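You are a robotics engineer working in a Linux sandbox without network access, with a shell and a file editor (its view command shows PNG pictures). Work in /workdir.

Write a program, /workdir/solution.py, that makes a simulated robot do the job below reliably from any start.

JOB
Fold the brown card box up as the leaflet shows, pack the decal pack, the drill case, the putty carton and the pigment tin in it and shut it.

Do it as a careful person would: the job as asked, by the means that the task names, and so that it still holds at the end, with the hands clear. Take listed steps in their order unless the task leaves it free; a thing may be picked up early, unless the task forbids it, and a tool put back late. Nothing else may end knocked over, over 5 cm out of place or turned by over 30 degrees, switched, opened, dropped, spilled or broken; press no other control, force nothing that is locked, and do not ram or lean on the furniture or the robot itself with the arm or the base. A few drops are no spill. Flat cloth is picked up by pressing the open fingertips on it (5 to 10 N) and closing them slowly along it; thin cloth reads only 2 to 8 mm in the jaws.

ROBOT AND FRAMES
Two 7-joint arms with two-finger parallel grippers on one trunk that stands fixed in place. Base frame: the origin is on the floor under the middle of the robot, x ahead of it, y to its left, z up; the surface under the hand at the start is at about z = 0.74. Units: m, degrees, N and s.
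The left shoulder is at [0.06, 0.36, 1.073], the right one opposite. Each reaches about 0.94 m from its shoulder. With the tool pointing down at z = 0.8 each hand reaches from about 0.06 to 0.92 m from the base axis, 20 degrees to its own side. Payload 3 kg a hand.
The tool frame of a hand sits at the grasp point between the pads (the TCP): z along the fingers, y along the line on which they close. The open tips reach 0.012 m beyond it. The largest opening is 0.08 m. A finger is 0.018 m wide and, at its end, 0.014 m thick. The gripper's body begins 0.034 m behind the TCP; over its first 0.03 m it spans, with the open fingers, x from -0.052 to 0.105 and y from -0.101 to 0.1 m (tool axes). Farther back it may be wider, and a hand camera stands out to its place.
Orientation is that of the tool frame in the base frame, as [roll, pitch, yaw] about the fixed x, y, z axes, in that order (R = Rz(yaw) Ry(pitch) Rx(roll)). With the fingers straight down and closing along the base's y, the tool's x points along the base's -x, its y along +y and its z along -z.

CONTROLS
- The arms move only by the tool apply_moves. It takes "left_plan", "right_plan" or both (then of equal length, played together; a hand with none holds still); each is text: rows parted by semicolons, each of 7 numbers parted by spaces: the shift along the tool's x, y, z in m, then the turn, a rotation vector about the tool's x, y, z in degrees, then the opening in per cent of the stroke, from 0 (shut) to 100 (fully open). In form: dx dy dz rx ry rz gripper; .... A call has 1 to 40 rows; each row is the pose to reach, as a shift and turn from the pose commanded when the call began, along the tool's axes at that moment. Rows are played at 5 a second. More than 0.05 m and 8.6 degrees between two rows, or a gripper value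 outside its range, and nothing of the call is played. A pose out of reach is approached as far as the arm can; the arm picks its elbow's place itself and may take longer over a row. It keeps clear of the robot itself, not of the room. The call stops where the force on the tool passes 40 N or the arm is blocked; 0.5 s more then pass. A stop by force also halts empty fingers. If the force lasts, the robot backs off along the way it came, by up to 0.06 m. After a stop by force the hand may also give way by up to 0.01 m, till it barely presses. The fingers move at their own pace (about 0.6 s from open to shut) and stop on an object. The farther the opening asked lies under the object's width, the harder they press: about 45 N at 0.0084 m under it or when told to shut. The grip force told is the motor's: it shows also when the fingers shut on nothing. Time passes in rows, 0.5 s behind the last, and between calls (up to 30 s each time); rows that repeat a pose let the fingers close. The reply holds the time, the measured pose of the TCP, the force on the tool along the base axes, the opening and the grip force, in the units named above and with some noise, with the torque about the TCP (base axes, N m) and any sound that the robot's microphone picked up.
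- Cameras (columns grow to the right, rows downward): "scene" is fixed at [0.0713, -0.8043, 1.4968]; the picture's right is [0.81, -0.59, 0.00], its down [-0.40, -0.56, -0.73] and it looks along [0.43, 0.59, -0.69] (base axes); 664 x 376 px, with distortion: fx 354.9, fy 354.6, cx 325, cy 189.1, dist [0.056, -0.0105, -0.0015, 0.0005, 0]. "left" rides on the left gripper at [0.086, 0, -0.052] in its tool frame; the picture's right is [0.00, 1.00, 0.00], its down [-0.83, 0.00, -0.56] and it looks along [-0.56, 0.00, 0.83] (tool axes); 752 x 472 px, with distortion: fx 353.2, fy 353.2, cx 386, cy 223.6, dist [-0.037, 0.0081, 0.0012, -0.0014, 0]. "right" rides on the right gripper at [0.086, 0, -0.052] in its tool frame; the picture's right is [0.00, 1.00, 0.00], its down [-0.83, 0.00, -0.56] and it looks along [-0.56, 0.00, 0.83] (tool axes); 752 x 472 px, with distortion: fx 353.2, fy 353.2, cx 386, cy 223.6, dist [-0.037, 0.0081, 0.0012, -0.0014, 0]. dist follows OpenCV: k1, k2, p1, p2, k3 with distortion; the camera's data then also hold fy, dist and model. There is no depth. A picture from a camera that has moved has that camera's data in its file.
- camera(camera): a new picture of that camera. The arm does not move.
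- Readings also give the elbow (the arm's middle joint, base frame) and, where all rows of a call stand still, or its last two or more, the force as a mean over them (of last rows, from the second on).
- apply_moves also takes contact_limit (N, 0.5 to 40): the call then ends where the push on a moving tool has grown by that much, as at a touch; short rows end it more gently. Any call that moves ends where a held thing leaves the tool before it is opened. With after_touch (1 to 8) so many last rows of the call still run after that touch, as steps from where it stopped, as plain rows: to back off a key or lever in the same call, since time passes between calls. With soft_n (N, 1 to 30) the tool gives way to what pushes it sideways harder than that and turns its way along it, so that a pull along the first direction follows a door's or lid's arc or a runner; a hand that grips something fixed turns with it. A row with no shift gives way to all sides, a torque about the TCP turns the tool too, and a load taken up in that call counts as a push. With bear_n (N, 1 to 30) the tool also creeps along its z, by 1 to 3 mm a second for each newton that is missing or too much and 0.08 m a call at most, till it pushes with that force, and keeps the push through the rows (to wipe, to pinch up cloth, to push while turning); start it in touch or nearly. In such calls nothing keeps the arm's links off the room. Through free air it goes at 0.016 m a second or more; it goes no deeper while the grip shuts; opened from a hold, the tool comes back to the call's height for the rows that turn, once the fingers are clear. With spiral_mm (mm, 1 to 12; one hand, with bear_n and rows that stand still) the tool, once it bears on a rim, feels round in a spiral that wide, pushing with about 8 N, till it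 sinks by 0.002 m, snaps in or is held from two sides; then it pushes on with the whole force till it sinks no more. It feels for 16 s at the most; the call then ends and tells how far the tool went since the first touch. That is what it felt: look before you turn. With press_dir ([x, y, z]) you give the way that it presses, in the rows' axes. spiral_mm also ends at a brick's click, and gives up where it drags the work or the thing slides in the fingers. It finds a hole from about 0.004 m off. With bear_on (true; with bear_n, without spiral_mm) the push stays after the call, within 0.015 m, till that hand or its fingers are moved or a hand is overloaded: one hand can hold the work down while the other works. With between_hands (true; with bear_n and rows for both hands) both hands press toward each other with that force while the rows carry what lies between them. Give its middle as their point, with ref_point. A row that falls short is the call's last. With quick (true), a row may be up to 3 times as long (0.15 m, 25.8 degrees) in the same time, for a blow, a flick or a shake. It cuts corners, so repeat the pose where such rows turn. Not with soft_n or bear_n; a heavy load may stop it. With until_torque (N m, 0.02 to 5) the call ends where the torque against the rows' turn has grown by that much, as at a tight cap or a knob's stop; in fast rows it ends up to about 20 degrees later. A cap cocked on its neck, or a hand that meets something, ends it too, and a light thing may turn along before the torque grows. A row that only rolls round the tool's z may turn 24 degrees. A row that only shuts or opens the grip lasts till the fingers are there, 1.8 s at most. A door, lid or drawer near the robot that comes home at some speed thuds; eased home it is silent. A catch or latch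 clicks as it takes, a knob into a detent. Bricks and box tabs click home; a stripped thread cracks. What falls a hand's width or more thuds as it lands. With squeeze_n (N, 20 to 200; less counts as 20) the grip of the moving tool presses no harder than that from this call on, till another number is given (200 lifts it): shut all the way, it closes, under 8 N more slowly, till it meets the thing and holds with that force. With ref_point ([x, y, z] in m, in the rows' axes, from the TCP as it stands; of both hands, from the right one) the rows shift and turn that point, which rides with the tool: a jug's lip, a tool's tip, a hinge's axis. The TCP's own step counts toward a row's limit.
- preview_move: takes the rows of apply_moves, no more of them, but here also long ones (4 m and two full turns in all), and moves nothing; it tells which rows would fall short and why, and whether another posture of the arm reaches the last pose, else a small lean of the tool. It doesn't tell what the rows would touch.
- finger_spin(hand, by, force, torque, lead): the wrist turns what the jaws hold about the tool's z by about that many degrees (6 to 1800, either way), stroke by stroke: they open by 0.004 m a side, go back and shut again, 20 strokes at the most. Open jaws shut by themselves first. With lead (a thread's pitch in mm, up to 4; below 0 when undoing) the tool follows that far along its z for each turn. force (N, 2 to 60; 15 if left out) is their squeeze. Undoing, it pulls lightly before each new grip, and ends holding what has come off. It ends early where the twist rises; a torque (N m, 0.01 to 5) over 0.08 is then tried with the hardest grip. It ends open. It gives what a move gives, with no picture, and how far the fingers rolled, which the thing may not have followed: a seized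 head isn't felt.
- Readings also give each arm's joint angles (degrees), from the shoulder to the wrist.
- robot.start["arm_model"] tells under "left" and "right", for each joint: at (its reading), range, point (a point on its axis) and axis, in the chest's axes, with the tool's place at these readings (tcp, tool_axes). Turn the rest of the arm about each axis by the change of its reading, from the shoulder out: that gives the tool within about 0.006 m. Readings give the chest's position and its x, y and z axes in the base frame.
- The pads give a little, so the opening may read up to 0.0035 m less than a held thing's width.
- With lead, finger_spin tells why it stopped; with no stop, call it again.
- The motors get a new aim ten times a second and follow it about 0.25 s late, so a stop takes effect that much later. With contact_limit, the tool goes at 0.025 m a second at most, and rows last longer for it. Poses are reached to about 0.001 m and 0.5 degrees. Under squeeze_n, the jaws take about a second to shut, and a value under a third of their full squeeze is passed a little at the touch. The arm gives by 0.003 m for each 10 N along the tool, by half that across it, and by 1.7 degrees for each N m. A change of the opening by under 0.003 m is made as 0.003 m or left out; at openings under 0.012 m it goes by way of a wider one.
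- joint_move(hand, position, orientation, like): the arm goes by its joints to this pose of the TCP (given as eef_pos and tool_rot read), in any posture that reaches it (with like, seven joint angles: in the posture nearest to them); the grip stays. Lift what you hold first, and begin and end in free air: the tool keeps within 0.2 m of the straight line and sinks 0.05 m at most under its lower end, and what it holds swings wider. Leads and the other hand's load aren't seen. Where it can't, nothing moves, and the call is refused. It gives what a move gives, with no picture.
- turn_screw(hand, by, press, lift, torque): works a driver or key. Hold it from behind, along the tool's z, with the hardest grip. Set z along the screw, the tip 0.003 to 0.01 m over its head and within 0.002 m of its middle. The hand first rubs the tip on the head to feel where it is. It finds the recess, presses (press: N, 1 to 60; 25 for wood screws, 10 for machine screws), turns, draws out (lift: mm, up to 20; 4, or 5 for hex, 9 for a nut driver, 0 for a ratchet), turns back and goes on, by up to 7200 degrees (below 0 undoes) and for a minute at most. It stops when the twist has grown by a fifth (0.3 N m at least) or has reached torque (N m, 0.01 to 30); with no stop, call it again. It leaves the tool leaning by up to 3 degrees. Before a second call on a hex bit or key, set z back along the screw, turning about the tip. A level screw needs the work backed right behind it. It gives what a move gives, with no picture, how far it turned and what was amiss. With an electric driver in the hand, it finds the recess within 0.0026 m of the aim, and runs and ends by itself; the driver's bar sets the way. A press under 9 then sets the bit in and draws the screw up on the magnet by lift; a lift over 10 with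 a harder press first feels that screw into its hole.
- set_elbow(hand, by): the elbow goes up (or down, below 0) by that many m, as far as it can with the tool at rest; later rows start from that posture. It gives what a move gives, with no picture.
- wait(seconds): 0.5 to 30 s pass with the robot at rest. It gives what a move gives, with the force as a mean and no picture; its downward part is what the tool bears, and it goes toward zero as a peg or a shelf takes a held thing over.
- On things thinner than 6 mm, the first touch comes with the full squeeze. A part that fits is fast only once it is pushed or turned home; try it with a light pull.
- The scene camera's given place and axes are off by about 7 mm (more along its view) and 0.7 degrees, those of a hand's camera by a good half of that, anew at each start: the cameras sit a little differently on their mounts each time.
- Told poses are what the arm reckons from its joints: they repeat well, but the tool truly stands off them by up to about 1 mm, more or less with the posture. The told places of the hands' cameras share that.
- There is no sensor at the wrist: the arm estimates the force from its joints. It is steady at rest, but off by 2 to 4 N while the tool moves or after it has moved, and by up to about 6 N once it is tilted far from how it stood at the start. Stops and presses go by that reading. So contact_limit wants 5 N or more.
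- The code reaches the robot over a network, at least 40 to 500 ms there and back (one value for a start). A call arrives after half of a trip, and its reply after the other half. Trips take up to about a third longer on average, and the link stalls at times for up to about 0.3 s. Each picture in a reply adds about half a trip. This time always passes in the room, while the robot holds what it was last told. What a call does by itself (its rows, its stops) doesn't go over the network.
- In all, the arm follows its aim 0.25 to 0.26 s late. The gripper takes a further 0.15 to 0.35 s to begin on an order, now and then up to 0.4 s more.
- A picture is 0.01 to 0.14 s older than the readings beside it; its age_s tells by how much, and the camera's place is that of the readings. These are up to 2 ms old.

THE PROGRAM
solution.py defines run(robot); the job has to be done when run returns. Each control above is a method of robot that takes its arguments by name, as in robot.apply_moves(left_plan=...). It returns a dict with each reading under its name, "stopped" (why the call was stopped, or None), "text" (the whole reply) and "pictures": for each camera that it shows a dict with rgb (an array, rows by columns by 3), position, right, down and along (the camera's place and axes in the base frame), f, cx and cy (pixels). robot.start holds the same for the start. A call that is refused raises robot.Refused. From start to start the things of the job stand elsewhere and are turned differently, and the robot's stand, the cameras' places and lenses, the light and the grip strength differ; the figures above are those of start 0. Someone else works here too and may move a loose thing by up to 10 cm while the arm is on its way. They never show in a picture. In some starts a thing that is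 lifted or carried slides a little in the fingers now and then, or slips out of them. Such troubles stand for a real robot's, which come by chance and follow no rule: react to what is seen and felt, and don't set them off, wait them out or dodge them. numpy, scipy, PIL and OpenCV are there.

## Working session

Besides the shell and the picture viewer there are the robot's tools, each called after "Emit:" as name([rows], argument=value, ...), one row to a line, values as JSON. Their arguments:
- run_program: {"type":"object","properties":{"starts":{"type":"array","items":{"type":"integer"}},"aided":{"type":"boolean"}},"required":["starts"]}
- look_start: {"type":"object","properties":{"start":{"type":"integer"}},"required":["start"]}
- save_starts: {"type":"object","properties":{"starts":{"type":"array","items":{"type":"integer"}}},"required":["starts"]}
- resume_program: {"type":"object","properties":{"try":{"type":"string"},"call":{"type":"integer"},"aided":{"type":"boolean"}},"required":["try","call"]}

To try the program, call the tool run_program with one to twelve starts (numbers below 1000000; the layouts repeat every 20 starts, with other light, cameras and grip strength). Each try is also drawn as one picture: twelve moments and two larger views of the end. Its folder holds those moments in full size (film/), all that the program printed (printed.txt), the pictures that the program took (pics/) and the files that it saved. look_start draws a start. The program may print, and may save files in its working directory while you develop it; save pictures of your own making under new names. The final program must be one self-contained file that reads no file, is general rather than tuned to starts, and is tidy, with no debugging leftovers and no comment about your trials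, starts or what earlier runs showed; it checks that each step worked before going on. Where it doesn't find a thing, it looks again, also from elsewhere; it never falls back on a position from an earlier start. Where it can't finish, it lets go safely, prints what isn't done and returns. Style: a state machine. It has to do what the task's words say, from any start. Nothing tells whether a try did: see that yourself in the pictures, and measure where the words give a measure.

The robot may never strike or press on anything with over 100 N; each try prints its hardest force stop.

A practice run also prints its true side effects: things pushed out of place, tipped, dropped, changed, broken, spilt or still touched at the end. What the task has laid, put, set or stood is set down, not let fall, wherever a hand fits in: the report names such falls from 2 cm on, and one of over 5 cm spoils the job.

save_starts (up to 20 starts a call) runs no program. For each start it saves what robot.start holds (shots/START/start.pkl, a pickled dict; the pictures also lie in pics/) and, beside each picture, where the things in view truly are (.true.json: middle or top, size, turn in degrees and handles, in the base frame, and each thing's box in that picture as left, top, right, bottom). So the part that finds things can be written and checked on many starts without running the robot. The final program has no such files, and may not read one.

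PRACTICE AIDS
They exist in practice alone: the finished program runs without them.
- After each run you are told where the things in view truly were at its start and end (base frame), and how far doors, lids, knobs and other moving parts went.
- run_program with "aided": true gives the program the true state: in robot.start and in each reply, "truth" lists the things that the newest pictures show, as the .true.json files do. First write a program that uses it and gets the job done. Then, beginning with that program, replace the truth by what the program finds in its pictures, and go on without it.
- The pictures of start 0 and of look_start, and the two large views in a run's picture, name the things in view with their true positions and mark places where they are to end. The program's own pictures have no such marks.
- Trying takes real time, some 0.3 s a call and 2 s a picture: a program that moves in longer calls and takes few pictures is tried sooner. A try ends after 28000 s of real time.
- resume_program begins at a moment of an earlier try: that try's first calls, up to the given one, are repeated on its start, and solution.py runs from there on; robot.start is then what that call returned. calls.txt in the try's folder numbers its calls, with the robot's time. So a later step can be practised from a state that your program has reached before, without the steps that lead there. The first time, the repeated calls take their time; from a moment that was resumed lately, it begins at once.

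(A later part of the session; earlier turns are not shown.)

Emit:
run_program(starts=[160,161,162,163,164,165,166,167])

```text
start 160: the program ran to its end; ended at 728 s after 277 calls; force stops 1, the hardest at 40 N; side effects: none; picture: runs/103_start160/film.png
truly, at the start (base frame, m): brown card box middle [0.416, -0.226, 0.741], turned 166.0 degrees; decal pack middle [0.406, 0.125, 0.756], turned -54.0 degrees; brown card box inside top [0.415, -0.227, 0.743], turned 166.0 degrees; drill case middle [0.383, 0.053, 0.756], turned -45.0 degrees; putty carton middle [0.464, 0.162, 0.757], turned -47.0 degrees; pigment tin middle [0.299, 0.068, 0.757], turned -50.0 degrees; box leaflet middle [0.741, -0.312, 0.873], turned -81.0 degrees; brown card box left side middle [0.53, -0.255, 0.741], turned to -0.0 degrees (shut 90.0, open 0.0); brown card box left back ear middle [0.506, -0.349, 0.741], turned to 0.0 degrees (shut 90.0, open 0.0); brown card box left front ear middle [0.554, -0.16, 0.741], turned to -0.0 degrees (shut 90.0, open 0.0); brown card box left lid wing middle [0.472, -0.44, 0.741], turned to 0.0 degrees (shut 90.0, open 0.0); supplies board middle [0.394, 0.102, 0.744], turned -50.0 degrees; brown card box back wall middle [0.392, -0.321, 0.741], turned to -0.0 degrees (shut 90.0, open 0.0); brown card box front wall middle [0.44, -0.13, 0.741], turned to -0.0 degrees (shut 90.0, open 0.0); folded blue t-shirt middle [0.687, 0.341, 0.771], turned -89.0 degrees; brown card box wall top middle [0.447, -0.101, 0.741], turned to -0.0 degrees (shut 90.0, open 0.0)
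truly, at the end (base frame, m): brown card box middle [0.445, -0.223, 0.741], turned -180.0 degrees; brown card box wall top middle [0.445, -0.154, 0.794], turned to 92.0 degrees (shut 90.0, open 0.0); brown card box lid middle [0.445, -0.23, 0.791], turned to 94.9 degrees (shut 90.0, open 0.0); brown card box inner wall middle [0.445, -0.158, 0.768], turned to 87.3 degrees (shut 90.0, open 0.0); brown card box front wall middle [0.445, -0.151, 0.768], turned to 89.5 degrees (shut 90.0, open 0.0); brown card box lid flap middle [0.445, -0.163, 0.766], turned to 84.8 degrees (shut 90.0, open 0.0); brown card box right front ear middle [0.383, -0.155, 0.768], turned to 89.6 degrees (shut 90.0, open 0.0); brown card box left lid wing middle [0.528, -0.228, 0.772], turned to 100.0 degrees (shut 90.0, open 0.0); brown card box right lid wing middle [0.361, -0.228, 0.772], turned to 99.9 degrees (shut 90.0, open 0.0); brown card box left side middle [0.537, -0.223, 0.768], turned to 89.7 degrees (shut 90.0, open 0.0); brown card box right side middle [0.353, -0.223, 0.768], turned to 90.2 degrees (shut 90.0, open 0.0); brown card box back wall middle [0.445, -0.296, 0.768], turned to 87.8 degrees (shut 90.0, open 0.0); brown card box right back ear middle [0.383, -0.291, 0.768], turned to 89.5 degrees (shut 90.0, open 0.0); supplies board middle [0.394, 0.102, 0.744], turned -50.0 degrees; box leaflet middle [0.741, -0.312, 0.873], turned -81.0 degrees
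truly, parts that move: brown card box left side turns from 90 (shut) to 0 (open) degrees: -0 at the start, -0 to 149.4 on the way, 89.7 at the end; brown card box left back ear turns from 90 (shut) to 0 (open) degrees: 0 at the start, -31.3 to 163.2 on the way, 89.5 at the end; brown card box left front ear turns from 90 (shut) to 0 (open) degrees: -0 at the start, -30.9 to 164.4 on the way, 89.6 at the end; brown card box left lid wing turns from 90 (shut) to 0 (open) degrees: 0 at the start, 0 to 172 on the way, 100 at the end; brown card box back wall turns from 90 (shut) to 0 (open) degrees: -0 at the start, -0.2 to 90.6 on the way, 87.8 at the end; brown card box front wall turns from 90 (shut) to 0 (open) degrees: -0 at the start, -0.2 to 90.8 on the way, 89.5 at the end; brown card box wall top turns from 90 (shut) to 0 (open) degrees: -0 at the start, -0.7 to 92 on the way, 92 at the end; brown card box lid turns from 90 (shut) to 0 (open) degrees: 0 at the start, -1.4 to 94.9 on the way, 94.9 at the end
fold: a move ended early (stopped in row 3 (right hand): the force on the tool passed its limit at 40 N (the readings are from after the stop))
The box is folded, packed and shut.

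start 161: the program ran to its end; ended at 617 s after 284 calls; force stops 1, the hardest at 40 N; side effects: none; picture: runs/103_start161/film.png
truly, at the start (base frame, m): brown card box middle [0.464, -0.259, 0.741], turned -153.0 degrees; decal pack middle [0.507, 0.065, 0.756], turned -101.0 degrees; brown card box inside top [0.465, -0.261, 0.743], turned -153.0 degrees; drill case middle [0.439, 0.033, 0.756], turned -92.0 degrees; putty carton middle [0.574, 0.047, 0.757], turned -94.0 degrees; pigment tin middle [0.392, 0.105, 0.757], turned -97.0 degrees; brown card box back wall middle [0.508, -0.347, 0.741], turned to -0.0 degrees (shut 90.0, open 0.0); brown card box left back ear middle [0.613, -0.294, 0.741], turned to 0.0 degrees (shut 90.0, open 0.0); brown card box lid middle [0.549, -0.43, 0.741], turned to 0.0 degrees (shut 90.0, open 0.0); brown card box left side middle [0.57, -0.206, 0.741], turned to -0.0 degrees (shut 90.0, open 0.0); brown card box left lid wing middle [0.646, -0.385, 0.741], turned to 0.0 degrees (shut 90.0, open 0.0); brown card box right back ear middle [0.402, -0.399, 0.741], turned to 0.0 degrees (shut 90.0, open 0.0); folded blue t-shirt middle [0.737, 0.341, 0.771], turned -89.0 degrees; brown card box right side middle [0.358, -0.312, 0.741], turned to -0.0 degrees (shut 90.0, open 0.0); brown card box right lid wing middle [0.455, -0.481, 0.741], turned to 0.0 degrees (shut 90.0, open 0.0); box leaflet middle [0.791, -0.256, 0.873], turned -83.0 degrees
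truly, at the end (base frame, m): brown card box middle [0.495, -0.214, 0.741], turned -180.0 degrees; brown card box wall top middle [0.495, -0.145, 0.795], turned to 90.5 degrees (shut 90.0, open 0.0); brown card box lid middle [0.495, -0.22, 0.791], turned to 94.3 degrees (shut 90.0, open 0.0); brown card box inner wall middle [0.495, -0.149, 0.768], turned to 88.7 degrees (shut 90.0, open 0.0); brown card box front wall middle [0.495, -0.142, 0.768], turned to 89.5 degrees (shut 90.0, open 0.0); brown card box lid flap middle [0.495, -0.153, 0.766], turned to 85.6 degrees (shut 90.0, open 0.0); brown card box right front ear middle [0.432, -0.146, 0.768], turned to 89.6 degrees (shut 90.0, open 0.0); brown card box right lid wing middle [0.411, -0.219, 0.772], turned to 98.8 degrees (shut 90.0, open 0.0); brown card box left lid wing middle [0.579, -0.218, 0.772], turned to 98.9 degrees (shut 90.0, open 0.0); brown card box right side middle [0.404, -0.214, 0.768], turned to 89.7 degrees (shut 90.0, open 0.0); brown card box left side middle [0.587, -0.213, 0.768], turned to 89.7 degrees (shut 90.0, open 0.0); brown card box back wall middle [0.496, -0.286, 0.768], turned to 88.3 degrees (shut 90.0, open 0.0); brown card box right back ear middle [0.433, -0.283, 0.768], turned to 89.5 degrees (shut 90.0, open 0.0); supplies board middle [0.482, 0.058, 0.744], turned -97.0 degrees; box leaflet middle [0.791, -0.256, 0.873], turned -83.0 degrees
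truly, parts that move: brown card box back wall turns from 90 (shut) to 0 (open) degrees: -0 at the start, -0.4 to 90.6 on the way, 88.3 at the end; brown card box left back ear turns from 90 (shut) to 0 (open) degrees: 0 at the start, -33.2 to 162.9 on the way, 89.5 at the end; brown card box lid turns from 90 (shut) to 0 (open) degrees: 0 at the start, -1.4 to 94.3 on the way, 94.3 at the end; brown card box left side turns from 90 (shut) to 0 (open) degrees: -0 at the start, -0 to 149.9 on the way, 89.7 at the end; brown card box left lid wing turns from 90 (shut) to 0 (open) degrees: 0 at the start, 0 to 172 on the way, 98.9 at the end; brown card box right back ear turns from 90 (shut) to 0 (open) degrees: 0 at the start, -45.1 to 163.9 on the way, 89.5 at the end; brown card box right side turns from 90 (shut) to 0 (open) degrees: -0 at the start, -0 to 153.2 on the way, 89.7 at the end; brown card box right lid wing turns from 90 (shut) to 0 (open) degrees: 0 at the start, 0 to 172 on the way, 98.8 at the end
fold: a move ended early (stopped in row 7 (left hand): the force on the tool passed its limit at 40 N (the readings are from after the stop))
The box is folded, packed and shut.

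start 162: the program ran to its end; ended at 644 s after 261 calls; force stops 0; side effects: none; picture: runs/103_start162/film.png
truly, at the start (base frame, m): brown card box middle [0.481, -0.178, 0.741], turned 160.0 degrees; decal pack middle [0.484, 0.257, 0.756], turned 29.0 degrees; brown card box inside top [0.48, -0.179, 0.743], turned 160.0 degrees; drill case middle [0.553, 0.224, 0.756], turned 38.0 degrees; putty carton middle [0.456, 0.319, 0.757], turned 36.0 degrees; pigment tin middle [0.528, 0.143, 0.757], turned 33.0 degrees; brown card box left front ear middle [0.625, -0.126, 0.741], turned to -0.0 degrees (shut 90.0, open 0.0); brown card box left side middle [0.592, -0.218, 0.741], turned to -0.0 degrees (shut 90.0, open 0.0); brown card box front wall middle [0.514, -0.085, 0.741], turned to -0.0 degrees (shut 90.0, open 0.0); brown card box wall top middle [0.524, -0.057, 0.741], turned to -0.0 degrees (shut 90.0, open 0.0); brown card box inner wall middle [0.534, -0.029, 0.741], turned to -0.0 degrees (shut 90.0, open 0.0); supplies board middle [0.506, 0.242, 0.744], turned 33.0 degrees; box leaflet middle [0.815, -0.153, 0.873], turned -90.0 degrees; brown card box left back ear middle [0.559, -0.309, 0.741], turned to 0.0 degrees (shut 90.0, open 0.0); brown card box back wall middle [0.448, -0.27, 0.741], turned to -0.0 degrees (shut 90.0, open 0.0); folded blue t-shirt middle [0.787, 0.441, 0.771], turned -89.0 degrees
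truly, at the end (base frame, m): brown card box middle [0.501, -0.225, 0.741], turned -171.0 degrees; brown card box wall top middle [0.491, -0.157, 0.794], turned to 90.6 degrees (shut 90.0, open 0.0); brown card box lid middle [0.502, -0.232, 0.791], turned to 94.8 degrees (shut 90.0, open 0.0); brown card box inner wall middle [0.492, -0.161, 0.768], turned to 88.7 degrees (shut 90.0, open 0.0); brown card box front wall middle [0.491, -0.154, 0.768], turned to 89.5 degrees (shut 90.0, open 0.0); brown card box lid flap middle [0.492, -0.166, 0.766], turned to 84.8 degrees (shut 90.0, open 0.0); brown card box right front ear middle [0.43, -0.167, 0.768], turned to 89.6 degrees (shut 90.0, open 0.0); brown card box left lid wing middle [0.585, -0.217, 0.772], turned to 99.2 degrees (shut 90.0, open 0.0); brown card box right lid wing middle [0.419, -0.242, 0.772], turned to 99.4 degrees (shut 90.0, open 0.0); brown card box left side middle [0.592, -0.211, 0.768], turned to 89.7 degrees (shut 90.0, open 0.0); brown card box right side middle [0.411, -0.239, 0.768], turned to 89.8 degrees (shut 90.0, open 0.0); brown card box back wall middle [0.512, -0.297, 0.768], turned to 87.8 degrees (shut 90.0, open 0.0); box leaflet middle [0.815, -0.153, 0.873], turned -90.0 degrees
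truly, parts that move: brown card box left front ear turns from 90 (shut) to 0 (open) degrees: -0 at the start, -29.3 to 164.5 on the way, 89.6 at the end; brown card box left side turns from 90 (shut) to 0 (open) degrees: -0 at the start, -0 to 149 on the way, 89.7 at the end; brown card box front wall turns from 90 (shut) to 0 (open) degrees: -0 at the start, -0.2 to 91.3 on the way, 89.5 at the end; brown card box wall top turns from 90 (shut) to 0 (open) degrees: -0 at the start, -0.7 to 90.9 on the way, 90.6 at the end; brown card box inner wall turns from 90 (shut) to 0 (open) degrees: -0 at the start, -0 to 109.8 on the way, 88.7 at the end; brown card box left back ear turns from 90 (shut) to 0 (open) degrees: 0 at the start, -29.7 to 164 on the way, 89.5 at the end; brown card box back wall turns from 90 (shut) to 0 (open) degrees: -0 at the start, -0.1 to 90.6 on the way, 87.8 at the end; brown card box left lid wing turns from 90 (shut) to 0 (open) degrees: 0 at the start, 0 to 172 on the way, 99.2 at the end
fold: the edge has slipped off the pad
The box is folded, packed and shut.

start 163: the program ran to its end; ended at 628 s after 273 calls; force stops 0; side effects: none; picture: runs/103_start163/film.png
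truly, at the start (base frame, m): brown card box middle [0.437, -0.297, 0.741], turned -8.0 degrees; decal pack middle [0.392, 0.14, 0.756], turned 168.0 degrees; brown card box inside top [0.437, -0.295, 0.743], turned -8.0 degrees; drill case middle [0.362, 0.209, 0.756], turned 177.0 degrees; putty carton middle [0.373, 0.074, 0.757], turned 175.0 degrees; pigment tin middle [0.434, 0.254, 0.757], turned 172.0 degrees; folded blue t-shirt middle [0.687, 0.341, 0.771], turned -89.0 degrees; brown card box right back ear middle [0.568, -0.218, 0.741], turned to 0.0 degrees (shut 90.0, open 0.0); brown card box right lid wing middle [0.571, -0.121, 0.741], turned to 0.0 degrees (shut 90.0, open 0.0); brown card box back wall middle [0.451, -0.2, 0.741], turned to -0.0 degrees (shut 90.0, open 0.0); brown card box lid middle [0.465, -0.108, 0.741], turned to 0.0 degrees (shut 90.0, open 0.0); folded blue t-shirt middle [0.697, 0.345, 0.75], turned -91.0 degrees; brown card box right side middle [0.553, -0.314, 0.741], turned to -0.0 degrees (shut 90.0, open 0.0); brown card box lid flap middle [0.478, -0.02, 0.741], turned to 0.0 degrees (shut 90.0, open 0.0); box leaflet middle [0.8, -0.192, 0.873], turned -82.0 degrees; brown card box left lid wing middle [0.359, -0.089, 0.741], turned to 0.0 degrees (shut 90.0, open 0.0)
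truly, at the end (base frame, m): brown card box middle [0.498, -0.175, 0.741], turned -177.0 degrees; brown card box wall top middle [0.494, -0.107, 0.795], turned to 90.4 degrees (shut 90.0, open 0.0); brown card box lid middle [0.499, -0.182, 0.791], turned to 94.1 degrees (shut 90.0, open 0.0); brown card box inner wall middle [0.494, -0.111, 0.768], turned to 89.1 degrees (shut 90.0, open 0.0); brown card box front wall middle [0.494, -0.104, 0.768], turned to 89.5 degrees (shut 90.0, open 0.0); brown card box lid flap middle [0.495, -0.115, 0.766], turned to 85.4 degrees (shut 90.0, open 0.0); brown card box right front ear middle [0.432, -0.111, 0.768], turned to 89.6 degrees (shut 90.0, open 0.0); brown card box left lid wing middle [0.582, -0.175, 0.772], turned to 99.0 degrees (shut 90.0, open 0.0); brown card box right lid wing middle [0.415, -0.185, 0.772], turned to 99.0 degrees (shut 90.0, open 0.0); brown card box left side middle [0.59, -0.17, 0.768], turned to 89.6 degrees (shut 90.0, open 0.0); brown card box right side middle [0.407, -0.181, 0.768], turned to 89.6 degrees (shut 90.0, open 0.0); brown card box back wall middle [0.502, -0.248, 0.768], turned to 88.5 degrees (shut 90.0, open 0.0); brown card box right back ear middle [0.44, -0.247, 0.768], turned to 89.5 degrees (shut 90.0, open 0.0); box leaflet middle [0.8, -0.192, 0.873], turned -82.0 degrees; supplies board middle [0.386, 0.165, 0.744], turned 172.0 degrees
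truly, parts that move: brown card box right back ear turns from 90 (shut) to 0 (open) degrees: 0 at the start, -32.1 to 165.9 on the way, 89.5 at the end; brown card box right lid wing turns from 90 (shut) to 0 (open) degrees: 0 at the start, 0 to 172 on the way, 99 at the end; brown card box back wall turns from 90 (shut) to 0 (open) degrees: -0 at the start, -0.2 to 90.6 on the way, 88.5 at the end; brown card box lid turns from 90 (shut) to 0 (open) degrees: 0 at the start, -0.9 to 94.1 on the way, 94.1 at the end; brown card box right side turns from 90 (shut) to 0 (open) degrees: -0 at the start, -0 to 149.6 on the way, 89.6 at the end; brown card box lid flap turns from 90 (shut) to 0 (open) degrees: 0 at the start, 0 to 100.3 on the way, 85.4 at the end; brown card box left lid wing turns from 90 (shut) to 0 (open) degrees: 0 at the start, 0 to 172 on the way, 99 at the end; brown card box right front ear turns from 90 (shut) to 0 (open) degrees: -0 at the start, -31.7 to 164.2 on the way, 89.6 at the end
pick: nothing of the right width is in the fingers
The box is folded, packed and shut.

start 164: the program ran to its end; ended at 679 s after 294 calls; force stops 1, the hardest at 40 N; side effects: none; picture: runs/103_start164/film.png
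truly, at the start (base frame, m): brown card box middle [0.448, -0.187, 0.741], turned 165.0 degrees; decal pack middle [0.62, 0.138, 0.756], turned -90.0 degrees; brown card box inside top [0.447, -0.189, 0.743], turned 165.0 degrees; drill case middle [0.559, 0.093, 0.756], turned -81.0 degrees; putty carton middle [0.689, 0.133, 0.757], turned -83.0 degrees; pigment tin middle [0.5, 0.154, 0.757], turned -86.0 degrees; brown card box left side middle [0.562, -0.217, 0.741], turned to -0.0 degrees (shut 90.0, open 0.0); brown card box left front ear middle [0.587, -0.123, 0.741], turned to -0.0 degrees (shut 90.0, open 0.0); box leaflet middle [0.779, -0.271, 0.873], turned -77.0 degrees; supplies board middle [0.597, 0.126, 0.744], turned -86.0 degrees; brown card box left back ear middle [0.537, -0.311, 0.741], turned to 0.0 degrees (shut 90.0, open 0.0); brown card box front wall middle [0.473, -0.092, 0.741], turned to -0.0 degrees (shut 90.0, open 0.0); brown card box wall top middle [0.48, -0.063, 0.741], turned to -0.0 degrees (shut 90.0, open 0.0); brown card box back wall middle [0.423, -0.282, 0.741], turned to -0.0 degrees (shut 90.0, open 0.0); brown card box inner wall middle [0.488, -0.035, 0.741], turned to 0.0 degrees (shut 90.0, open 0.0); brown card box left lid wing middle [0.502, -0.402, 0.741], turned to 0.0 degrees (shut 90.0, open 0.0)
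truly, at the end (base frame, m): brown card box middle [0.474, -0.147, 0.741], turned 174.0 degrees; brown card box wall top middle [0.481, -0.079, 0.794], turned to 91.8 degrees (shut 90.0, open 0.0); brown card box lid middle [0.473, -0.154, 0.791], turned to 94.7 degrees (shut 90.0, open 0.0); brown card box inner wall middle [0.481, -0.083, 0.768], turned to 87.4 degrees (shut 90.0, open 0.0); brown card box front wall middle [0.482, -0.076, 0.768], turned to 89.5 degrees (shut 90.0, open 0.0); brown card box lid flap middle [0.48, -0.087, 0.766], turned to 85.0 degrees (shut 90.0, open 0.0); brown card box right front ear middle [0.419, -0.072, 0.768], turned to 89.6 degrees (shut 90.0, open 0.0); brown card box left lid wing middle [0.557, -0.161, 0.771], turned to 99.0 degrees (shut 90.0, open 0.0); brown card box right lid wing middle [0.39, -0.143, 0.771], turned to 99.2 degrees (shut 90.0, open 0.0); brown card box left side middle [0.565, -0.157, 0.768], turned to 89.7 degrees (shut 90.0, open 0.0); brown card box right side middle [0.383, -0.137, 0.768], turned to 89.7 degrees (shut 90.0, open 0.0); brown card box back wall middle [0.466, -0.219, 0.768], turned to 88.1 degrees (shut 90.0, open 0.0); brown card box right back ear middle [0.405, -0.208, 0.768], turned to 89.5 degrees (shut 90.0, open 0.0); supplies board middle [0.597, 0.126, 0.744], turned -86.0 degrees; box leaflet middle [0.779, -0.271, 0.873], turned -77.0 degrees
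truly, parts that move: brown card box left side turns from 90 (shut) to 0 (open) degrees: -0 at the start, -0 to 149.8 on the way, 89.7 at the end; brown card box left front ear turns from 90 (shut) to 0 (open) degrees: -0 at the start, -32.3 to 162.4 on the way, 89.6 at the end; brown card box left back ear turns from 90 (shut) to 0 (open) degrees: 0 at the start, -32.7 to 166.1 on the way, 90.1 at the end; brown card box front wall turns from 90 (shut) to 0 (open) degrees: -0 at the start, -0.5 to 90.7 on the way, 89.5 at the end; brown card box wall top turns from 90 (shut) to 0 (open) degrees: -0 at the start, -0.6 to 91.9 on the way, 91.8 at the end; brown card box back wall turns from 90 (shut) to 0 (open) degrees: -0 at the start, -0.5 to 90.6 on the way, 88.1 at the end; brown card box inner wall turns from 90 (shut) to 0 (open) degrees: 0 at the start, 0 to 110.3 on the way, 87.4 at the end; brown card box left lid wing turns from 90 (shut) to 0 (open) degrees: 0 at the start, 0 to 172 on the way, 99 at the end
fold: a move ended early (stopped in row 3 (right hand): the force on the tool passed its limit at 40 N (the readings are from after the stop))
pick: nothing of the right width is in the fingers
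put: a move ended early (stopped in row 5 (left hand): the held thing left the tool)
The box is folded, packed and shut.

start 165: the program ran to its end; ended at 621 s after 285 calls; force stops 2, the hardest at 40 N; side effects: none; picture: runs/103_start165/film.png
truly, at the start (base frame, m): brown card box middle [0.502, -0.159, 0.741], turned 161.0 degrees; decal pack middle [0.487, 0.15, 0.756], turned -72.0 degrees; brown card box inside top [0.502, -0.161, 0.743], turned 161.0 degrees; drill case middle [0.442, 0.089, 0.756], turned -63.0 degrees; putty carton middle [0.554, 0.165, 0.757], turned -65.0 degrees; pigment tin middle [0.367, 0.129, 0.757], turned -68.0 degrees; brown card box left side middle [0.614, -0.198, 0.741], turned to -0.0 degrees (shut 90.0, open 0.0); brown card box left back ear middle [0.582, -0.29, 0.741], turned to 0.0 degrees (shut 90.0, open 0.0); brown card box back wall middle [0.47, -0.252, 0.741], turned to -0.0 degrees (shut 90.0, open 0.0); brown card box left front ear middle [0.646, -0.105, 0.741], turned to -0.0 degrees (shut 90.0, open 0.0); brown card box front wall middle [0.534, -0.066, 0.741], turned to -0.0 degrees (shut 90.0, open 0.0); brown card box wall top middle [0.544, -0.038, 0.741], turned to -0.0 degrees (shut 90.0, open 0.0); box leaflet middle [0.792, -0.078, 0.873], turned -74.0 degrees; brown card box left lid wing middle [0.54, -0.378, 0.741], turned to 0.0 degrees (shut 90.0, open 0.0); brown card box right side middle [0.391, -0.12, 0.741], turned to -0.0 degrees (shut 90.0, open 0.0); brown card box lid middle [0.44, -0.34, 0.741], turned to 0.0 degrees (shut 90.0, open 0.0)
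truly, at the end (base frame, m): brown card box middle [0.489, -0.207, 0.741], turned -169.0 degrees; brown card box wall top middle [0.476, -0.14, 0.795], turned to 88.1 degrees (shut 90.0, open 0.0); brown card box lid middle [0.49, -0.214, 0.792], turned to 94.7 degrees (shut 90.0, open 0.0); brown card box inner wall middle [0.477, -0.144, 0.769], turned to 91.1 degrees (shut 90.0, open 0.0); brown card box front wall middle [0.475, -0.137, 0.768], turned to 89.5 degrees (shut 90.0, open 0.0); brown card box lid flap middle [0.478, -0.148, 0.767], turned to 85.1 degrees (shut 90.0, open 0.0); brown card box right front ear middle [0.415, -0.152, 0.768], turned to 89.6 degrees (shut 90.0, open 0.0); brown card box left lid wing middle [0.572, -0.196, 0.772], turned to 98.8 degrees (shut 90.0, open 0.0); brown card box right lid wing middle [0.407, -0.228, 0.772], turned to 98.6 degrees (shut 90.0, open 0.0); brown card box left side middle [0.579, -0.19, 0.768], turned to 89.7 degrees (shut 90.0, open 0.0); brown card box right side middle [0.399, -0.225, 0.768], turned to 89.7 degrees (shut 90.0, open 0.0); brown card box back wall middle [0.503, -0.279, 0.768], turned to 87.8 degrees (shut 90.0, open 0.0); brown card box right back ear middle [0.441, -0.286, 0.768], turned to 89.7 degrees (shut 90.0, open 0.0); box leaflet middle [0.792, -0.078, 0.873], turned -74.0 degrees; supplies board middle [0.468, 0.132, 0.744], turned -68.0 degrees
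truly, parts that move: brown card box left side turns from 90 (shut) to 0 (open) degrees: -0 at the start, -0 to 149.3 on the way, 89.7 at the end; brown card box left back ear turns from 90 (shut) to 0 (open) degrees: 0 at the start, -30.8 to 162.3 on the way, 89.7 at the end; brown card box back wall turns from 90 (shut) to 0 (open) degrees: -0 at the start, -1.8 to 90.6 on the way, 87.8 at the end; brown card box left front ear turns from 90 (shut) to 0 (open) degrees: -0 at the start, -30.5 to 165.4 on the way, 89.6 at the end; brown card box front wall turns from 90 (shut) to 0 (open) degrees: -0 at the start, -0.6 to 90.8 on the way, 89.5 at the end; brown card box wall top turns from 90 (shut) to 0 (open) degrees: -0 at the start, -0.6 to 88.2 on the way, 88.1 at the end; brown card box left lid wing turns from 90 (shut) to 0 (open) degrees: 0 at the start, 0 to 172 on the way, 98.8 at the end; brown card box right side turns from 90 (shut) to 0 (open) degrees: -0 at the start, -0 to 151.3 on the way, 89.7 at the end
fold: a move ended early (stopped in row 12 (right hand): the force on the tool passed its limit at 40 N (the readings are from after the stop))
fold: a move ended early (stopped in row 2 (right hand): the force on the tool passed its limit at 40 N (the readings are from after the stop))
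pick: nothing of the right width is in the fingers
The box is folded, packed and shut.

start 166: the program ran to its end; ended at 601 s after 266 calls; force stops 0; side effects: none; picture: runs/103_start166/film.png
truly, at the start (base frame, m): brown card box middle [0.51, -0.171, 0.741], turned -178.0 degrees; decal pack middle [0.425, 0.104, 0.756], turned 85.0 degrees; brown card box inside top [0.51, -0.173, 0.743], turned -178.0 degrees; drill case middle [0.49, 0.142, 0.756], turned 94.0 degrees; putty carton middle [0.357, 0.115, 0.757], turned 92.0 degrees; pigment tin middle [0.543, 0.076, 0.757], turned 89.0 degrees; box leaflet middle [0.82, -0.217, 0.873], turned -81.0 degrees; folded blue t-shirt middle [0.737, 0.391, 0.771], turned -89.0 degrees; folded blue t-shirt middle [0.747, 0.395, 0.75], turned -91.0 degrees; brown card box left back ear middle [0.632, -0.264, 0.741], turned to 0.0 degrees (shut 90.0, open 0.0); brown card box left side middle [0.628, -0.166, 0.741], turned to -0.0 degrees (shut 90.0, open 0.0); supplies board middle [0.449, 0.113, 0.744], turned 89.0 degrees; brown card box left lid wing middle [0.624, -0.361, 0.741], turned to 0.0 degrees (shut 90.0, open 0.0); brown card box back wall middle [0.514, -0.269, 0.741], turned to -0.0 degrees (shut 90.0, open 0.0); brown card box left front ear middle [0.624, -0.069, 0.741], turned to -0.0 degrees (shut 90.0, open 0.0); brown card box lid middle [0.517, -0.362, 0.741], turned to 0.0 degrees (shut 90.0, open 0.0)
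truly, at the end (base frame, m): brown card box middle [0.497, -0.223, 0.741], turned -171.0 degrees; brown card box wall top middle [0.487, -0.155, 0.795], turned to 89.9 degrees (shut 90.0, open 0.0); brown card box lid middle [0.499, -0.23, 0.791], turned to 95.0 degrees (shut 90.0, open 0.0); brown card box inner wall middle [0.487, -0.159, 0.768], turned to 89.3 degrees (shut 90.0, open 0.0); brown card box front wall middle [0.486, -0.152, 0.768], turned to 89.5 degrees (shut 90.0, open 0.0); brown card box lid flap middle [0.488, -0.163, 0.766], turned to 84.7 degrees (shut 90.0, open 0.0); brown card box right front ear middle [0.425, -0.165, 0.768], turned to 89.6 degrees (shut 90.0, open 0.0); brown card box right lid wing middle [0.415, -0.241, 0.771], turned to 99.2 degrees (shut 90.0, open 0.0); brown card box left lid wing middle [0.581, -0.214, 0.771], turned to 99.1 degrees (shut 90.0, open 0.0); brown card box right side middle [0.407, -0.237, 0.768], turned to 89.7 degrees (shut 90.0, open 0.0); brown card box left side middle [0.588, -0.208, 0.768], turned to 89.7 degrees (shut 90.0, open 0.0); brown card box back wall middle [0.509, -0.295, 0.768], turned to 87.8 degrees (shut 90.0, open 0.0); supplies board middle [0.449, 0.113, 0.744], turned 89.0 degrees; box leaflet middle [0.82, -0.217, 0.873], turned -81.0 degrees
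truly, parts that move: brown card box left back ear turns from 90 (shut) to 0 (open) degrees: 0 at the start, -29.6 to 165 on the way, 89.5 at the end; brown card box left side turns from 90 (shut) to 0 (open) degrees: -0 at the start, -0 to 148.9 on the way, 89.7 at the end; brown card box left lid wing turns from 90 (shut) to 0 (open) degrees: 0 at the start, 0 to 172 on the way, 99.1 at the end; brown card box back wall turns from 90 (shut) to 0 (open) degrees: -0 at the start, -0.3 to 90.6 on the way, 87.8 at the end; brown card box left front ear turns from 90 (shut) to 0 (open) degrees: -0 at the start, -29.2 to 163.2 on the way, 89.6 at the end; brown card box lid turns from 90 (shut) to 0 (open) degrees: 0 at the start, -1.2 to 95 on the way, 95 at the end; brown card box inner wall turns from 90 (shut) to 0 (open) degrees: -0 at the start, -0 to 109.4 on the way, 89.3 at the end; brown card box wall top turns from 90 (shut) to 0 (open) degrees: -0 at the start, -0.7 to 89.9 on the way, 89.9 at the end
fold: the edge has slipped off the pad
The box is folded, packed and shut.

start 167: the program ran to its end; ended at 705 s after 274 calls; force stops 1, the hardest at 40 N; side effects: none; picture: runs/103_start167/film.png
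truly, at the start (base frame, m): brown card box middle [0.478, -0.148, 0.741], turned -168.0 degrees; decal pack middle [0.415, 0.249, 0.756], turned 1.0 degrees; brown card box inside top [0.478, -0.15, 0.743], turned -168.0 degrees; drill case middle [0.461, 0.189, 0.756], turned 10.0 degrees; putty carton middle [0.419, 0.318, 0.757], turned 8.0 degrees; pigment tin middle [0.401, 0.128, 0.757], turned 5.0 degrees; box leaflet middle [0.784, -0.057, 0.873], turned -95.0 degrees; supplies board middle [0.427, 0.226, 0.744], turned 5.0 degrees; brown card box left side middle [0.593, -0.123, 0.741], turned to -0.0 degrees (shut 90.0, open 0.0); folded blue t-shirt middle [0.737, 0.441, 0.771], turned -89.0 degrees; brown card box left front ear middle [0.572, -0.028, 0.741], turned to -0.0 degrees (shut 90.0, open 0.0); brown card box left back ear middle [0.613, -0.219, 0.741], turned to 0.0 degrees (shut 90.0, open 0.0); folded blue t-shirt middle [0.747, 0.445, 0.75], turned -91.0 degrees; brown card box front wall middle [0.457, -0.052, 0.741], turned to -0.0 degrees (shut 90.0, open 0.0); brown card box back wall middle [0.498, -0.244, 0.741], turned to -0.0 degrees (shut 90.0, open 0.0); brown card box left lid wing middle [0.623, -0.316, 0.741], turned to 0.0 degrees (shut 90.0, open 0.0)
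truly, at the end (base frame, m): brown card box middle [0.48, -0.233, 0.741], turned -168.0 degrees; brown card box wall top middle [0.467, -0.166, 0.794], turned to 90.8 degrees (shut 90.0, open 0.0); brown card box lid middle [0.482, -0.24, 0.791], turned to 95.0 degrees (shut 90.0, open 0.0); brown card box inner wall middle [0.467, -0.17, 0.768], turned to 88.4 degrees (shut 90.0, open 0.0); brown card box front wall middle [0.466, -0.163, 0.768], turned to 89.5 degrees (shut 90.0, open 0.0); brown card box lid flap middle [0.468, -0.174, 0.766], turned to 84.7 degrees (shut 90.0, open 0.0); brown card box right front ear middle [0.406, -0.179, 0.768], turned to 89.6 degrees (shut 90.0, open 0.0); brown card box left lid wing middle [0.563, -0.221, 0.771], turned to 99.7 degrees (shut 90.0, open 0.0); brown card box right lid wing middle [0.4, -0.255, 0.771], turned to 99.7 degrees (shut 90.0, open 0.0); brown card box left side middle [0.57, -0.215, 0.768], turned to 89.7 degrees (shut 90.0, open 0.0); brown card box right side middle [0.391, -0.252, 0.768], turned to 89.9 degrees (shut 90.0, open 0.0); brown card box back wall middle [0.495, -0.304, 0.768], turned to 87.8 degrees (shut 90.0, open 0.0); box leaflet middle [0.784, -0.057, 0.873], turned -95.0 degrees
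truly, parts that move: brown card box left side turns from 90 (shut) to 0 (open) degrees: -0 at the start, -0 to 149 on the way, 89.7 at the end; brown card box left front ear turns from 90 (shut) to 0 (open) degrees: -0 at the start, -29.7 to 162.9 on the way, 89.6 at the end; brown card box left back ear turns from 90 (shut) to 0 (open) degrees: 0 at the start, -30.1 to 162.8 on the way, 89.5 at the end; brown card box front wall turns from 90 (shut) to 0 (open) degrees: -0 at the start, -0.1 to 90.7 on the way, 89.5 at the end; brown card box back wall turns from 90 (shut) to 0 (open) degrees: -0 at the start, -0.6 to 90.6 on the way, 87.8 at the end; brown card box left lid wing turns from 90 (shut) to 0 (open) degrees: 0 at the start, 0 to 172 on the way, 99.7 at the end; brown card box inner wall turns from 90 (shut) to 0 (open) degrees: -0 at the start, -0 to 108.3 on the way, 88.4 at the end; brown card box wall top turns from 90 (shut) to 0 (open) degrees: -0 at the start, -0.7 to 92.2 on the way, 90.8 at the end
fold: a move ended early (stopped in row 3 (right hand): the force on the tool passed its limit at 40 N (the readings are from after the stop))
The box is folded, packed and shut.
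```

```bash
cd /workdir && ls runs/103_start160 runs/103_start160/pics | head -30; ls runs/103_start160/pics/*.png | wc -l; ls runs/103_start160/pics/*.png | tail -9; head -5 runs/103_start160/calls.txt; grep -v 'apply_moves$\|camera$\|wait$' runs/103_start160/calls.txt | head
```

```text
runs/103_start160:
calls.txt
film
film.png
pics
printed.txt
solution.py

runs/103_start160/pics:
000_left.json
000_left.png
000_right.json
000_right.png
000_scene.json
000_scene.png
002_left.json
002_left.png
003_right.json
003_right.png
006_left.json
006_left.png
007_right.json
007_right.png
012_left.json
012_left.png
022_left.json
022_left.png
023_right.json
023_right.png
030_left.json
63
runs/103_start160/pics/283_left.png
runs/103_start160/pics/288_left.png
runs/103_start160/pics/290_left.png
runs/103_start160/pics/296_left.png
runs/103_start160/pics/302_left.png
runs/103_start160/pics/316_left.png
runs/103_start160/pics/317_right.png
runs/103_start160/pics/321_left.png
runs/103_start160/pics/322_right.png
1 2.5 s apply_moves
2 3.0 s camera
3 3.9 s camera
4 18.8 s apply_moves
5 19.3 s camera
78 200.1 s joint_move
99 258.9 s joint_move
164 454.6 s joint_move
```

```bash
cd /workdir && cat > packed.py <<'E'
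import sys,glob,cv2,numpy as np
ims=[]
for d in sorted(glob.glob('runs/%s_start*'%sys.argv[1])):
    fs=sorted(glob.glob(d+'/pics/*_left.png')); n=[int(f.split('/')[-1][:3]) for f in fs]
    rights={int(f.split('/')[-1][:3]) for f in glob.glob(d+'/pics/*_right.png')}
    k=max(i for i in range(len(fs)) if n[i]+1 not in rights)
    im=cv2.imread(fs[k]); im=np.uint8(np.clip(im*(150/np.percentile(im,60)),0,255))[130:430,200:570].copy()
    cv2.putText(im,d[-3:]+' #%d'%n[k],(4,16),0,.55,(0,255,255),2); ims.append(im)
while len(ims)%4: ims.append(ims[0]*0)
cv2.imwrite('v/a.png',np.vstack([np.hstack(ims[i:i+4]) for i in range(0,len(ims),4)]))
E
python3 packed.py 103
```

```text
(no output)
```

View /workdir/v/a.png

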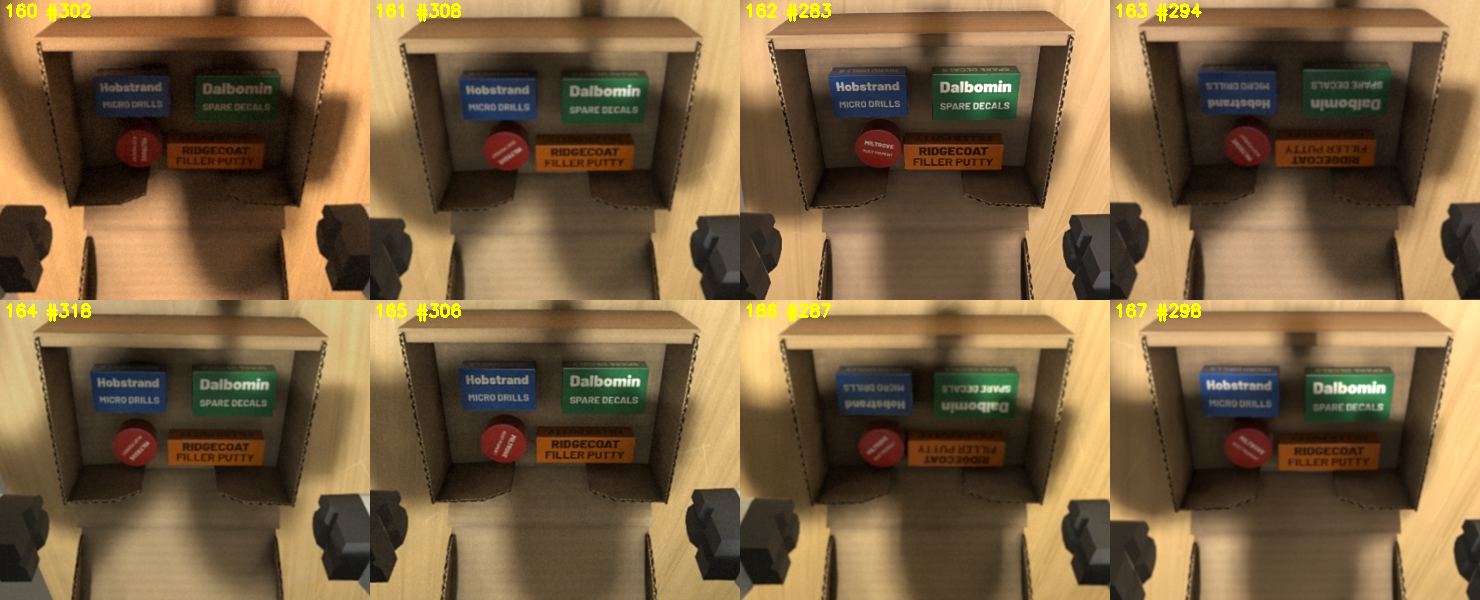

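View /workdir/runs/103_start164/film.png

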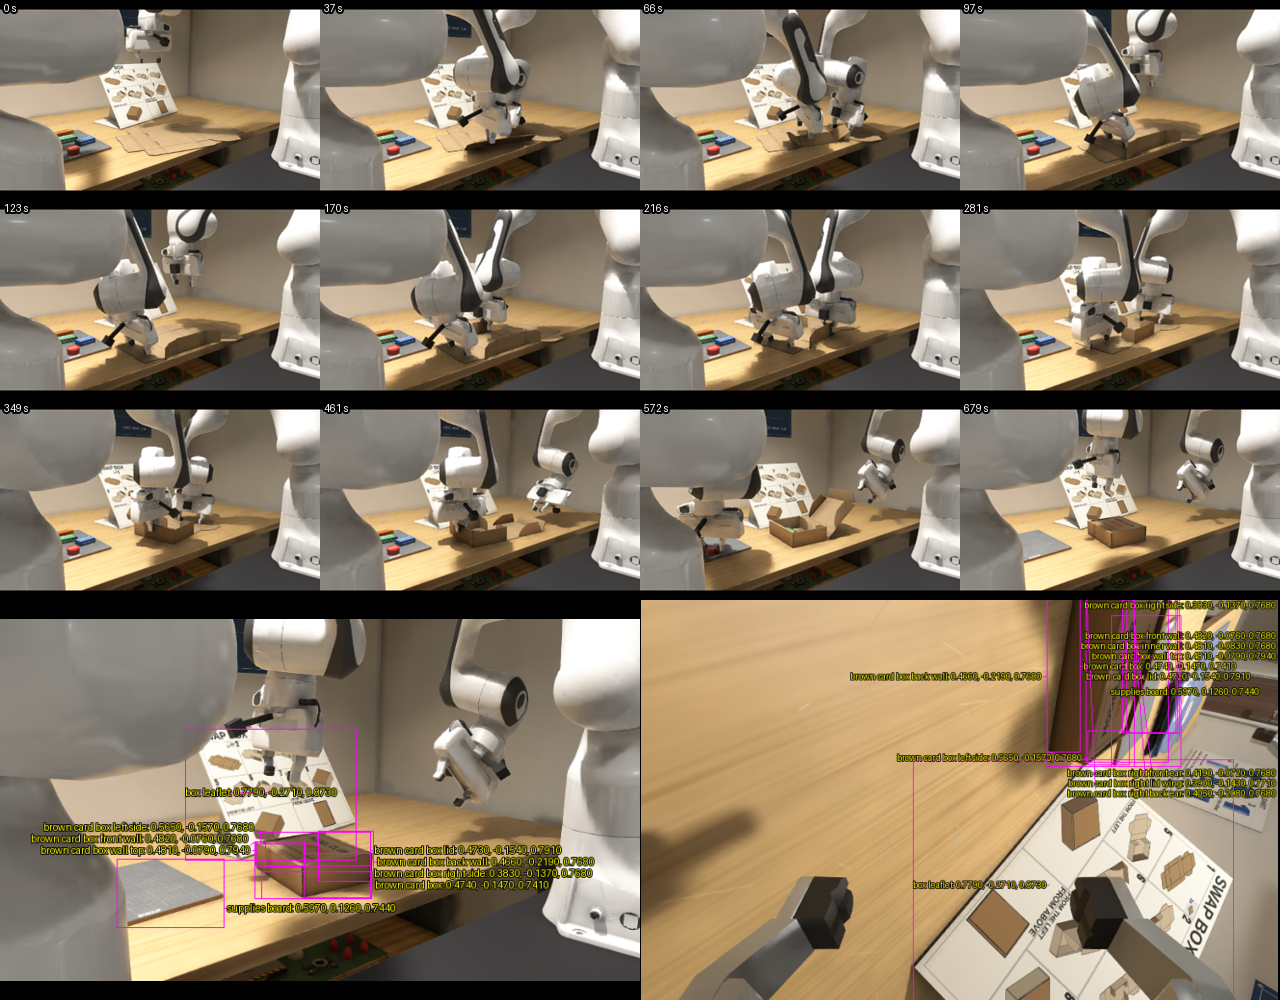

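```bash
cd /workdir && for s in 160 164 165 167 161; do echo == $s; awk '{k=substr($4,1,1); printf "%s%s%.0f ", (k=="c"?"["$1"]":""), k, $2-t; t=$2}' runs/103_start$s/calls.txt | sed 's/c[01] /C /g' | tr ' ' '\n' | sed -n '105,215p' | tr '\n' ' '; echo; done; ls runs/103_start160/pics/*.png | sed 's/.*\///; s/.png//' | tr '\n' ' '
```

```text
== 160
[105]C a9 w4 a2 a2 [110]C a6 a3 a4 a4 a2 a3 [117]C [118]C a3 a2 a1 [122]C a9 w4 a2 a2 [127]C a6 a2 a1 a4 a2 a4 a4 a3 w2 a4 w4 a3 a4 [141]C a11 a5 a3 a2 a3 a1 a1 a2 a2 a4 a3 [153]C a10 a3 a2 [157]C a6 a2 a5 w4 a2 a2 j4 [165]C a3 a2 [168]C a4 a2 a1 a3 a3 a3 a3 [176]C [177]C a8 a1 [180]C a4 a2 a5 w4 a2 a2 [187]C a6 a2 a3 a3 a3 [193]C a5 a2 a2 a2 a4 w4 a4 a2 a4 a3 a3 [205]C [206]C a4 [208]C a3 a2 a2 a2 a4 [214]C a2 
== 164
a1 [106]C a9 w4 a2 a2 [111]C a13 w4 a2 a2 [116]C a7 a2 a1 a4 a1 a4 a4 a2 w2 a3 w3 a3 a3 [130]C a10 a5 a2 a2 a3 a3 [137]C a10 a2 [140]C a5 a2 a5 w4 a2 a2 j3 [148]C a4 a1 [151]C a3 a2 a1 a2 a3 a2 a3 [159]C [160]C a8 a1 [163]C a3 a2 a5 w4 a2 a2 [170]C a6 a2 a3 a2 a3 j2 [177]C a5 [179]C [180]C a7 a1 [183]C a4 a2 a2 a2 a4 w4 a4 a2 a4 a2 a4 [195]C [196]C a4 [198]C a2 a2 a2 w1 a3 a3 a2 [206]C [207]C a3 [209]C a2 [211]C a3 a2 a2 a2 
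== 165
a2 a1 [107]C a9 w4 a2 a1 [112]C a10 w4 a2 a1 [117]C a7 a1 a1 a3 a1 a4 a3 a3 a2 a3 a2 a4 [130]C [131]C a12 a2 a1 [135]C a3 a4 a3 a2 w2 a3 w3 a2 a3 [145]C a8 a5 a2 a2 a3 a3 [152]C a9 a2 [155]C a4 a2 a5 w4 a2 a2 j2 [163]C a5 a2 a1 a3 a3 a2 a3 [171]C [172]C a8 a1 [175]C a3 a2 a5 w4 a2 a2 [182]C a6 a2 a3 a2 a3 [188]C a3 a2 a1 a2 a4 w4 a4 a2 a4 a2 a4 [200]C [201]C a4 [203]C a2 a1 a2 a2 a3 [209]C a1 a3 a2 a3 [214]C a2 
== 167
a2 [106]C [107]C a3 a2 a1 [111]C a9 w4 a2 a2 [116]C a6 a2 a1 a4 a2 a4 a4 a3 w2 a3 w3 a3 a3 [130]C a9 a5 a3 a2 a2 a1 a1 a1 a1 a4 a3 [142]C a9 a3 [145]C a5 a2 a5 w4 a2 a2 [152]C a5 a2 a1 a3 a3 a3 a3 [160]C [161]C a8 a1 [164]C a3 a2 a5 w4 a2 a2 [171]C a7 a2 a4 a3 a3 [177]C a4 a2 a2 a2 a4 w4 a4 a2 a4 a2 a3 [189]C [190]C a5 [192]C a2 a2 a2 a2 a4 [198]C a2 a3 a3 a3 [203]C a4 [205]C a2 a2 a2 a2 a2 [211]C a2 a3 a3 a3 
== 161
[105]C [106]C a3 a2 a1 a1 [111]C a9 w4 a2 a2 j2 [117]C a5 [119]C [120]C a2 a2 a1 [124]C a9 w4 a2 a2 [129]C a10 w4 a2 a2 [134]C a6 a2 a4 a2 a2 a2 [141]C [142]C a3 a2 a1 [146]C a4 a2 a1 a3 a1 a4 a3 a2 w2 a3 w3 a2 a3 [160]C a9 a5 a3 a2 a2 a1 a1 a1 a1 a3 a3 [172]C a9 a2 a2 [176]C a4 a2 a5 w4 a2 a1 j3 [184]C a3 a1 [187]C a3 a2 a5 w4 a2 a1 [194]C a6 a2 a3 a2 a3 [200]C a4 a2 a2 a2 a4 w4 a4 a2 a4 a2 a4 [212]C [213]C a4 [215]C 
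000_left 000_right 000_scene 002_left 003_right 006_left 007_right 012_left 022_left 023_right 030_left 042_left 044_right 054_left 055_right 061_right 070_left 071_right 076_right 087_left 088_right 094_right 102_right 110_left 111_right 117_right 123_right 127_left 128_right 132_left 138_left 146_left 148_right 152_left 158_left 174_left 188_left 192_right 201_right 205_right 213_left 214_right 218_right 225_right 232_right 245_left 246_right 248_left 255_left 260_left 262_left 269_left 274_left 276_left 283_left 288_left 290_left 296_left 302_left 316_left 317_right 321_left 322_right 
```

```bash
cd /workdir && for f in runs/0[89]*_start*/log.txt runs/100_start*/log.txt; do awk -v f=$f '/^== fold/{cur=$0} /^!! a move ended/{ if (cur ~ /wing|flap/) {getline n; print substr(f,6,12), cur, substr($0,24,30), substr(n,1,150)} }' $f; done; ls -d runs/0[89]*_start*/log.txt runs/100_start*/log.txt | wc -l; grep -A4 "fold \[('wing', -1" runs/100_start12[1479]/log.txt | cut -c1-170
```

```text
093_start123 == fold [('wing', -1)] [ 500 -181  182] stopped in row 3 (right hand): #159 441s trouble r[-79 215 4] g70 F[-1 2 1] w-=40 | box [-0.3 -2.3 0.5] 
093_start126 == fold [('wing', 1)] [ 503 -222  188] stopped in row 3 (right hand): #149 350s trouble r[79 216 3] g77 F[1 1 0] w+=29
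093_start126 == fold [('wing', 1)] [ 503 -220  188] stopped in row 4 (right hand): #162 381s trouble r[77 215 4] g73 F[4 1 0] w+=34 | box [-1.7 0.4 0.7] 
100_start124 == fold [('wing', -1)] [ 485 -171  179] stopped in row 2 (right hand): #168 391s trouble r[-79 215 7] g73 F[1 1 -1] w-=44 | box [1.1 -1.2 0.3] 
100_start143 == fold [('wing', 1)] [ 479 -241  551] stopped in row 2 (right hand): #167 388s trouble r[78 215 6] g74 F[1 2 0] w+=40 | box [-1.4 0.2 0.1] 
32
runs/100_start121/log.txt:== fold [('wing', -1)] [ 494 -220  179]
runs/100_start121/log.txt-#161 370s held r[-48 216 6] g26 F[1 2 11] w-=172
runs/100_start121/log.txt-untwist right [ 27  -1 -40 147 -16  33 -88] [ 11  -1 -24 147 -15  33 -89]
runs/100_start121/log.txt-#165 375s fold seen r[1 251 160] g80 F[0 -1 -1]
runs/100_start121/log.txt-== fold [('flap', 0)] [ 495 -219  179]
--
runs/100_start124/log.txt:== fold [('wing', -1)] [ 485 -171  179]
runs/100_start124/log.txt-   >> 168 ['stopped in row 2 (right hand): the force on the tool passed its limit at 40 N (the readings are from after the stop); the commande']
runs/100_start124/log.txt-!! a move ended early (stopped in row 2 (right hand): the force on the tool passed its limit at 40 N (the readings are from after the stop))
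runs/100_start124/log.txt-#168 391s trouble r[-79 215 7] g73 F[1 1 -1] w-=44 | box [1.1 -1.2 0.3] 
runs/100_start124/log.txt-== back_off [('wing', -1)] [ 485 -171  179]
--
runs/100_start124/log.txt:== fold [('wing', -1)] [ 486 -170  180]
runs/100_start124/log.txt-#181 424s held r[-48 216 6] g26 F[-2 1 13] I=101 w-=172 | box [2.3 -0.7 0.1] 
runs/100_start124/log.txt-#184 427s fold seen r[0 251 159] g80 F[-1 0 0] | box [1. -0.1 0.1] 
runs/100_start124/log.txt-== fold [('flap', 0)] [ 486 -170  180]
runs/100_start124/log.txt-#187 438s held l[0 -70 36] g9 F[-1 -4 0] r[0 232 17] g44 F[0 4 2] T=79 w-=100 fl=104 | box [0.8 -2.1 0.4] 
--
runs/100_start127/log.txt:== fold [('wing', -1)] [ 490 -220  192]
runs/100_start127/log.txt-#158 375s held r[-48 216 6] g26 F[-2 0 11] w-=172
runs/100_start127/log.txt-#161 378s fold seen r[-1 250 160] g80 F[0 -2 -1]
runs/100_start127/log.txt-== fold [('flap', 0)] [ 490 -221  191]
runs/100_start127/log.txt-#164 389s held l[1 -70 35] g9 F[1 -6 2] r[-1 232 16] g44 F[-1 6 1] w+=99 w-=99 fl=104 | box [0.1 -1.6 0.5] 
--
runs/100_start129/log.txt:== fold [('wing', -1)] [ 474 -260  192]
runs/100_start129/log.txt-#167 413s held r[-48 216 6] g26 F[-2 1 11] w-=172
runs/100_start129/log.txt-#170 417s fold seen r[0 249 160] g80 F[0 1 2]
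runs/100_start129/log.txt-== fold [('flap', 0)] [ 475 -261  192]
runs/100_start129/log.txt-#173 428s held r[0 232 17] g44 F[1 4 2] w+=100 w-=100 fl=105 | box [1.4 -1.5 0.3] 
```

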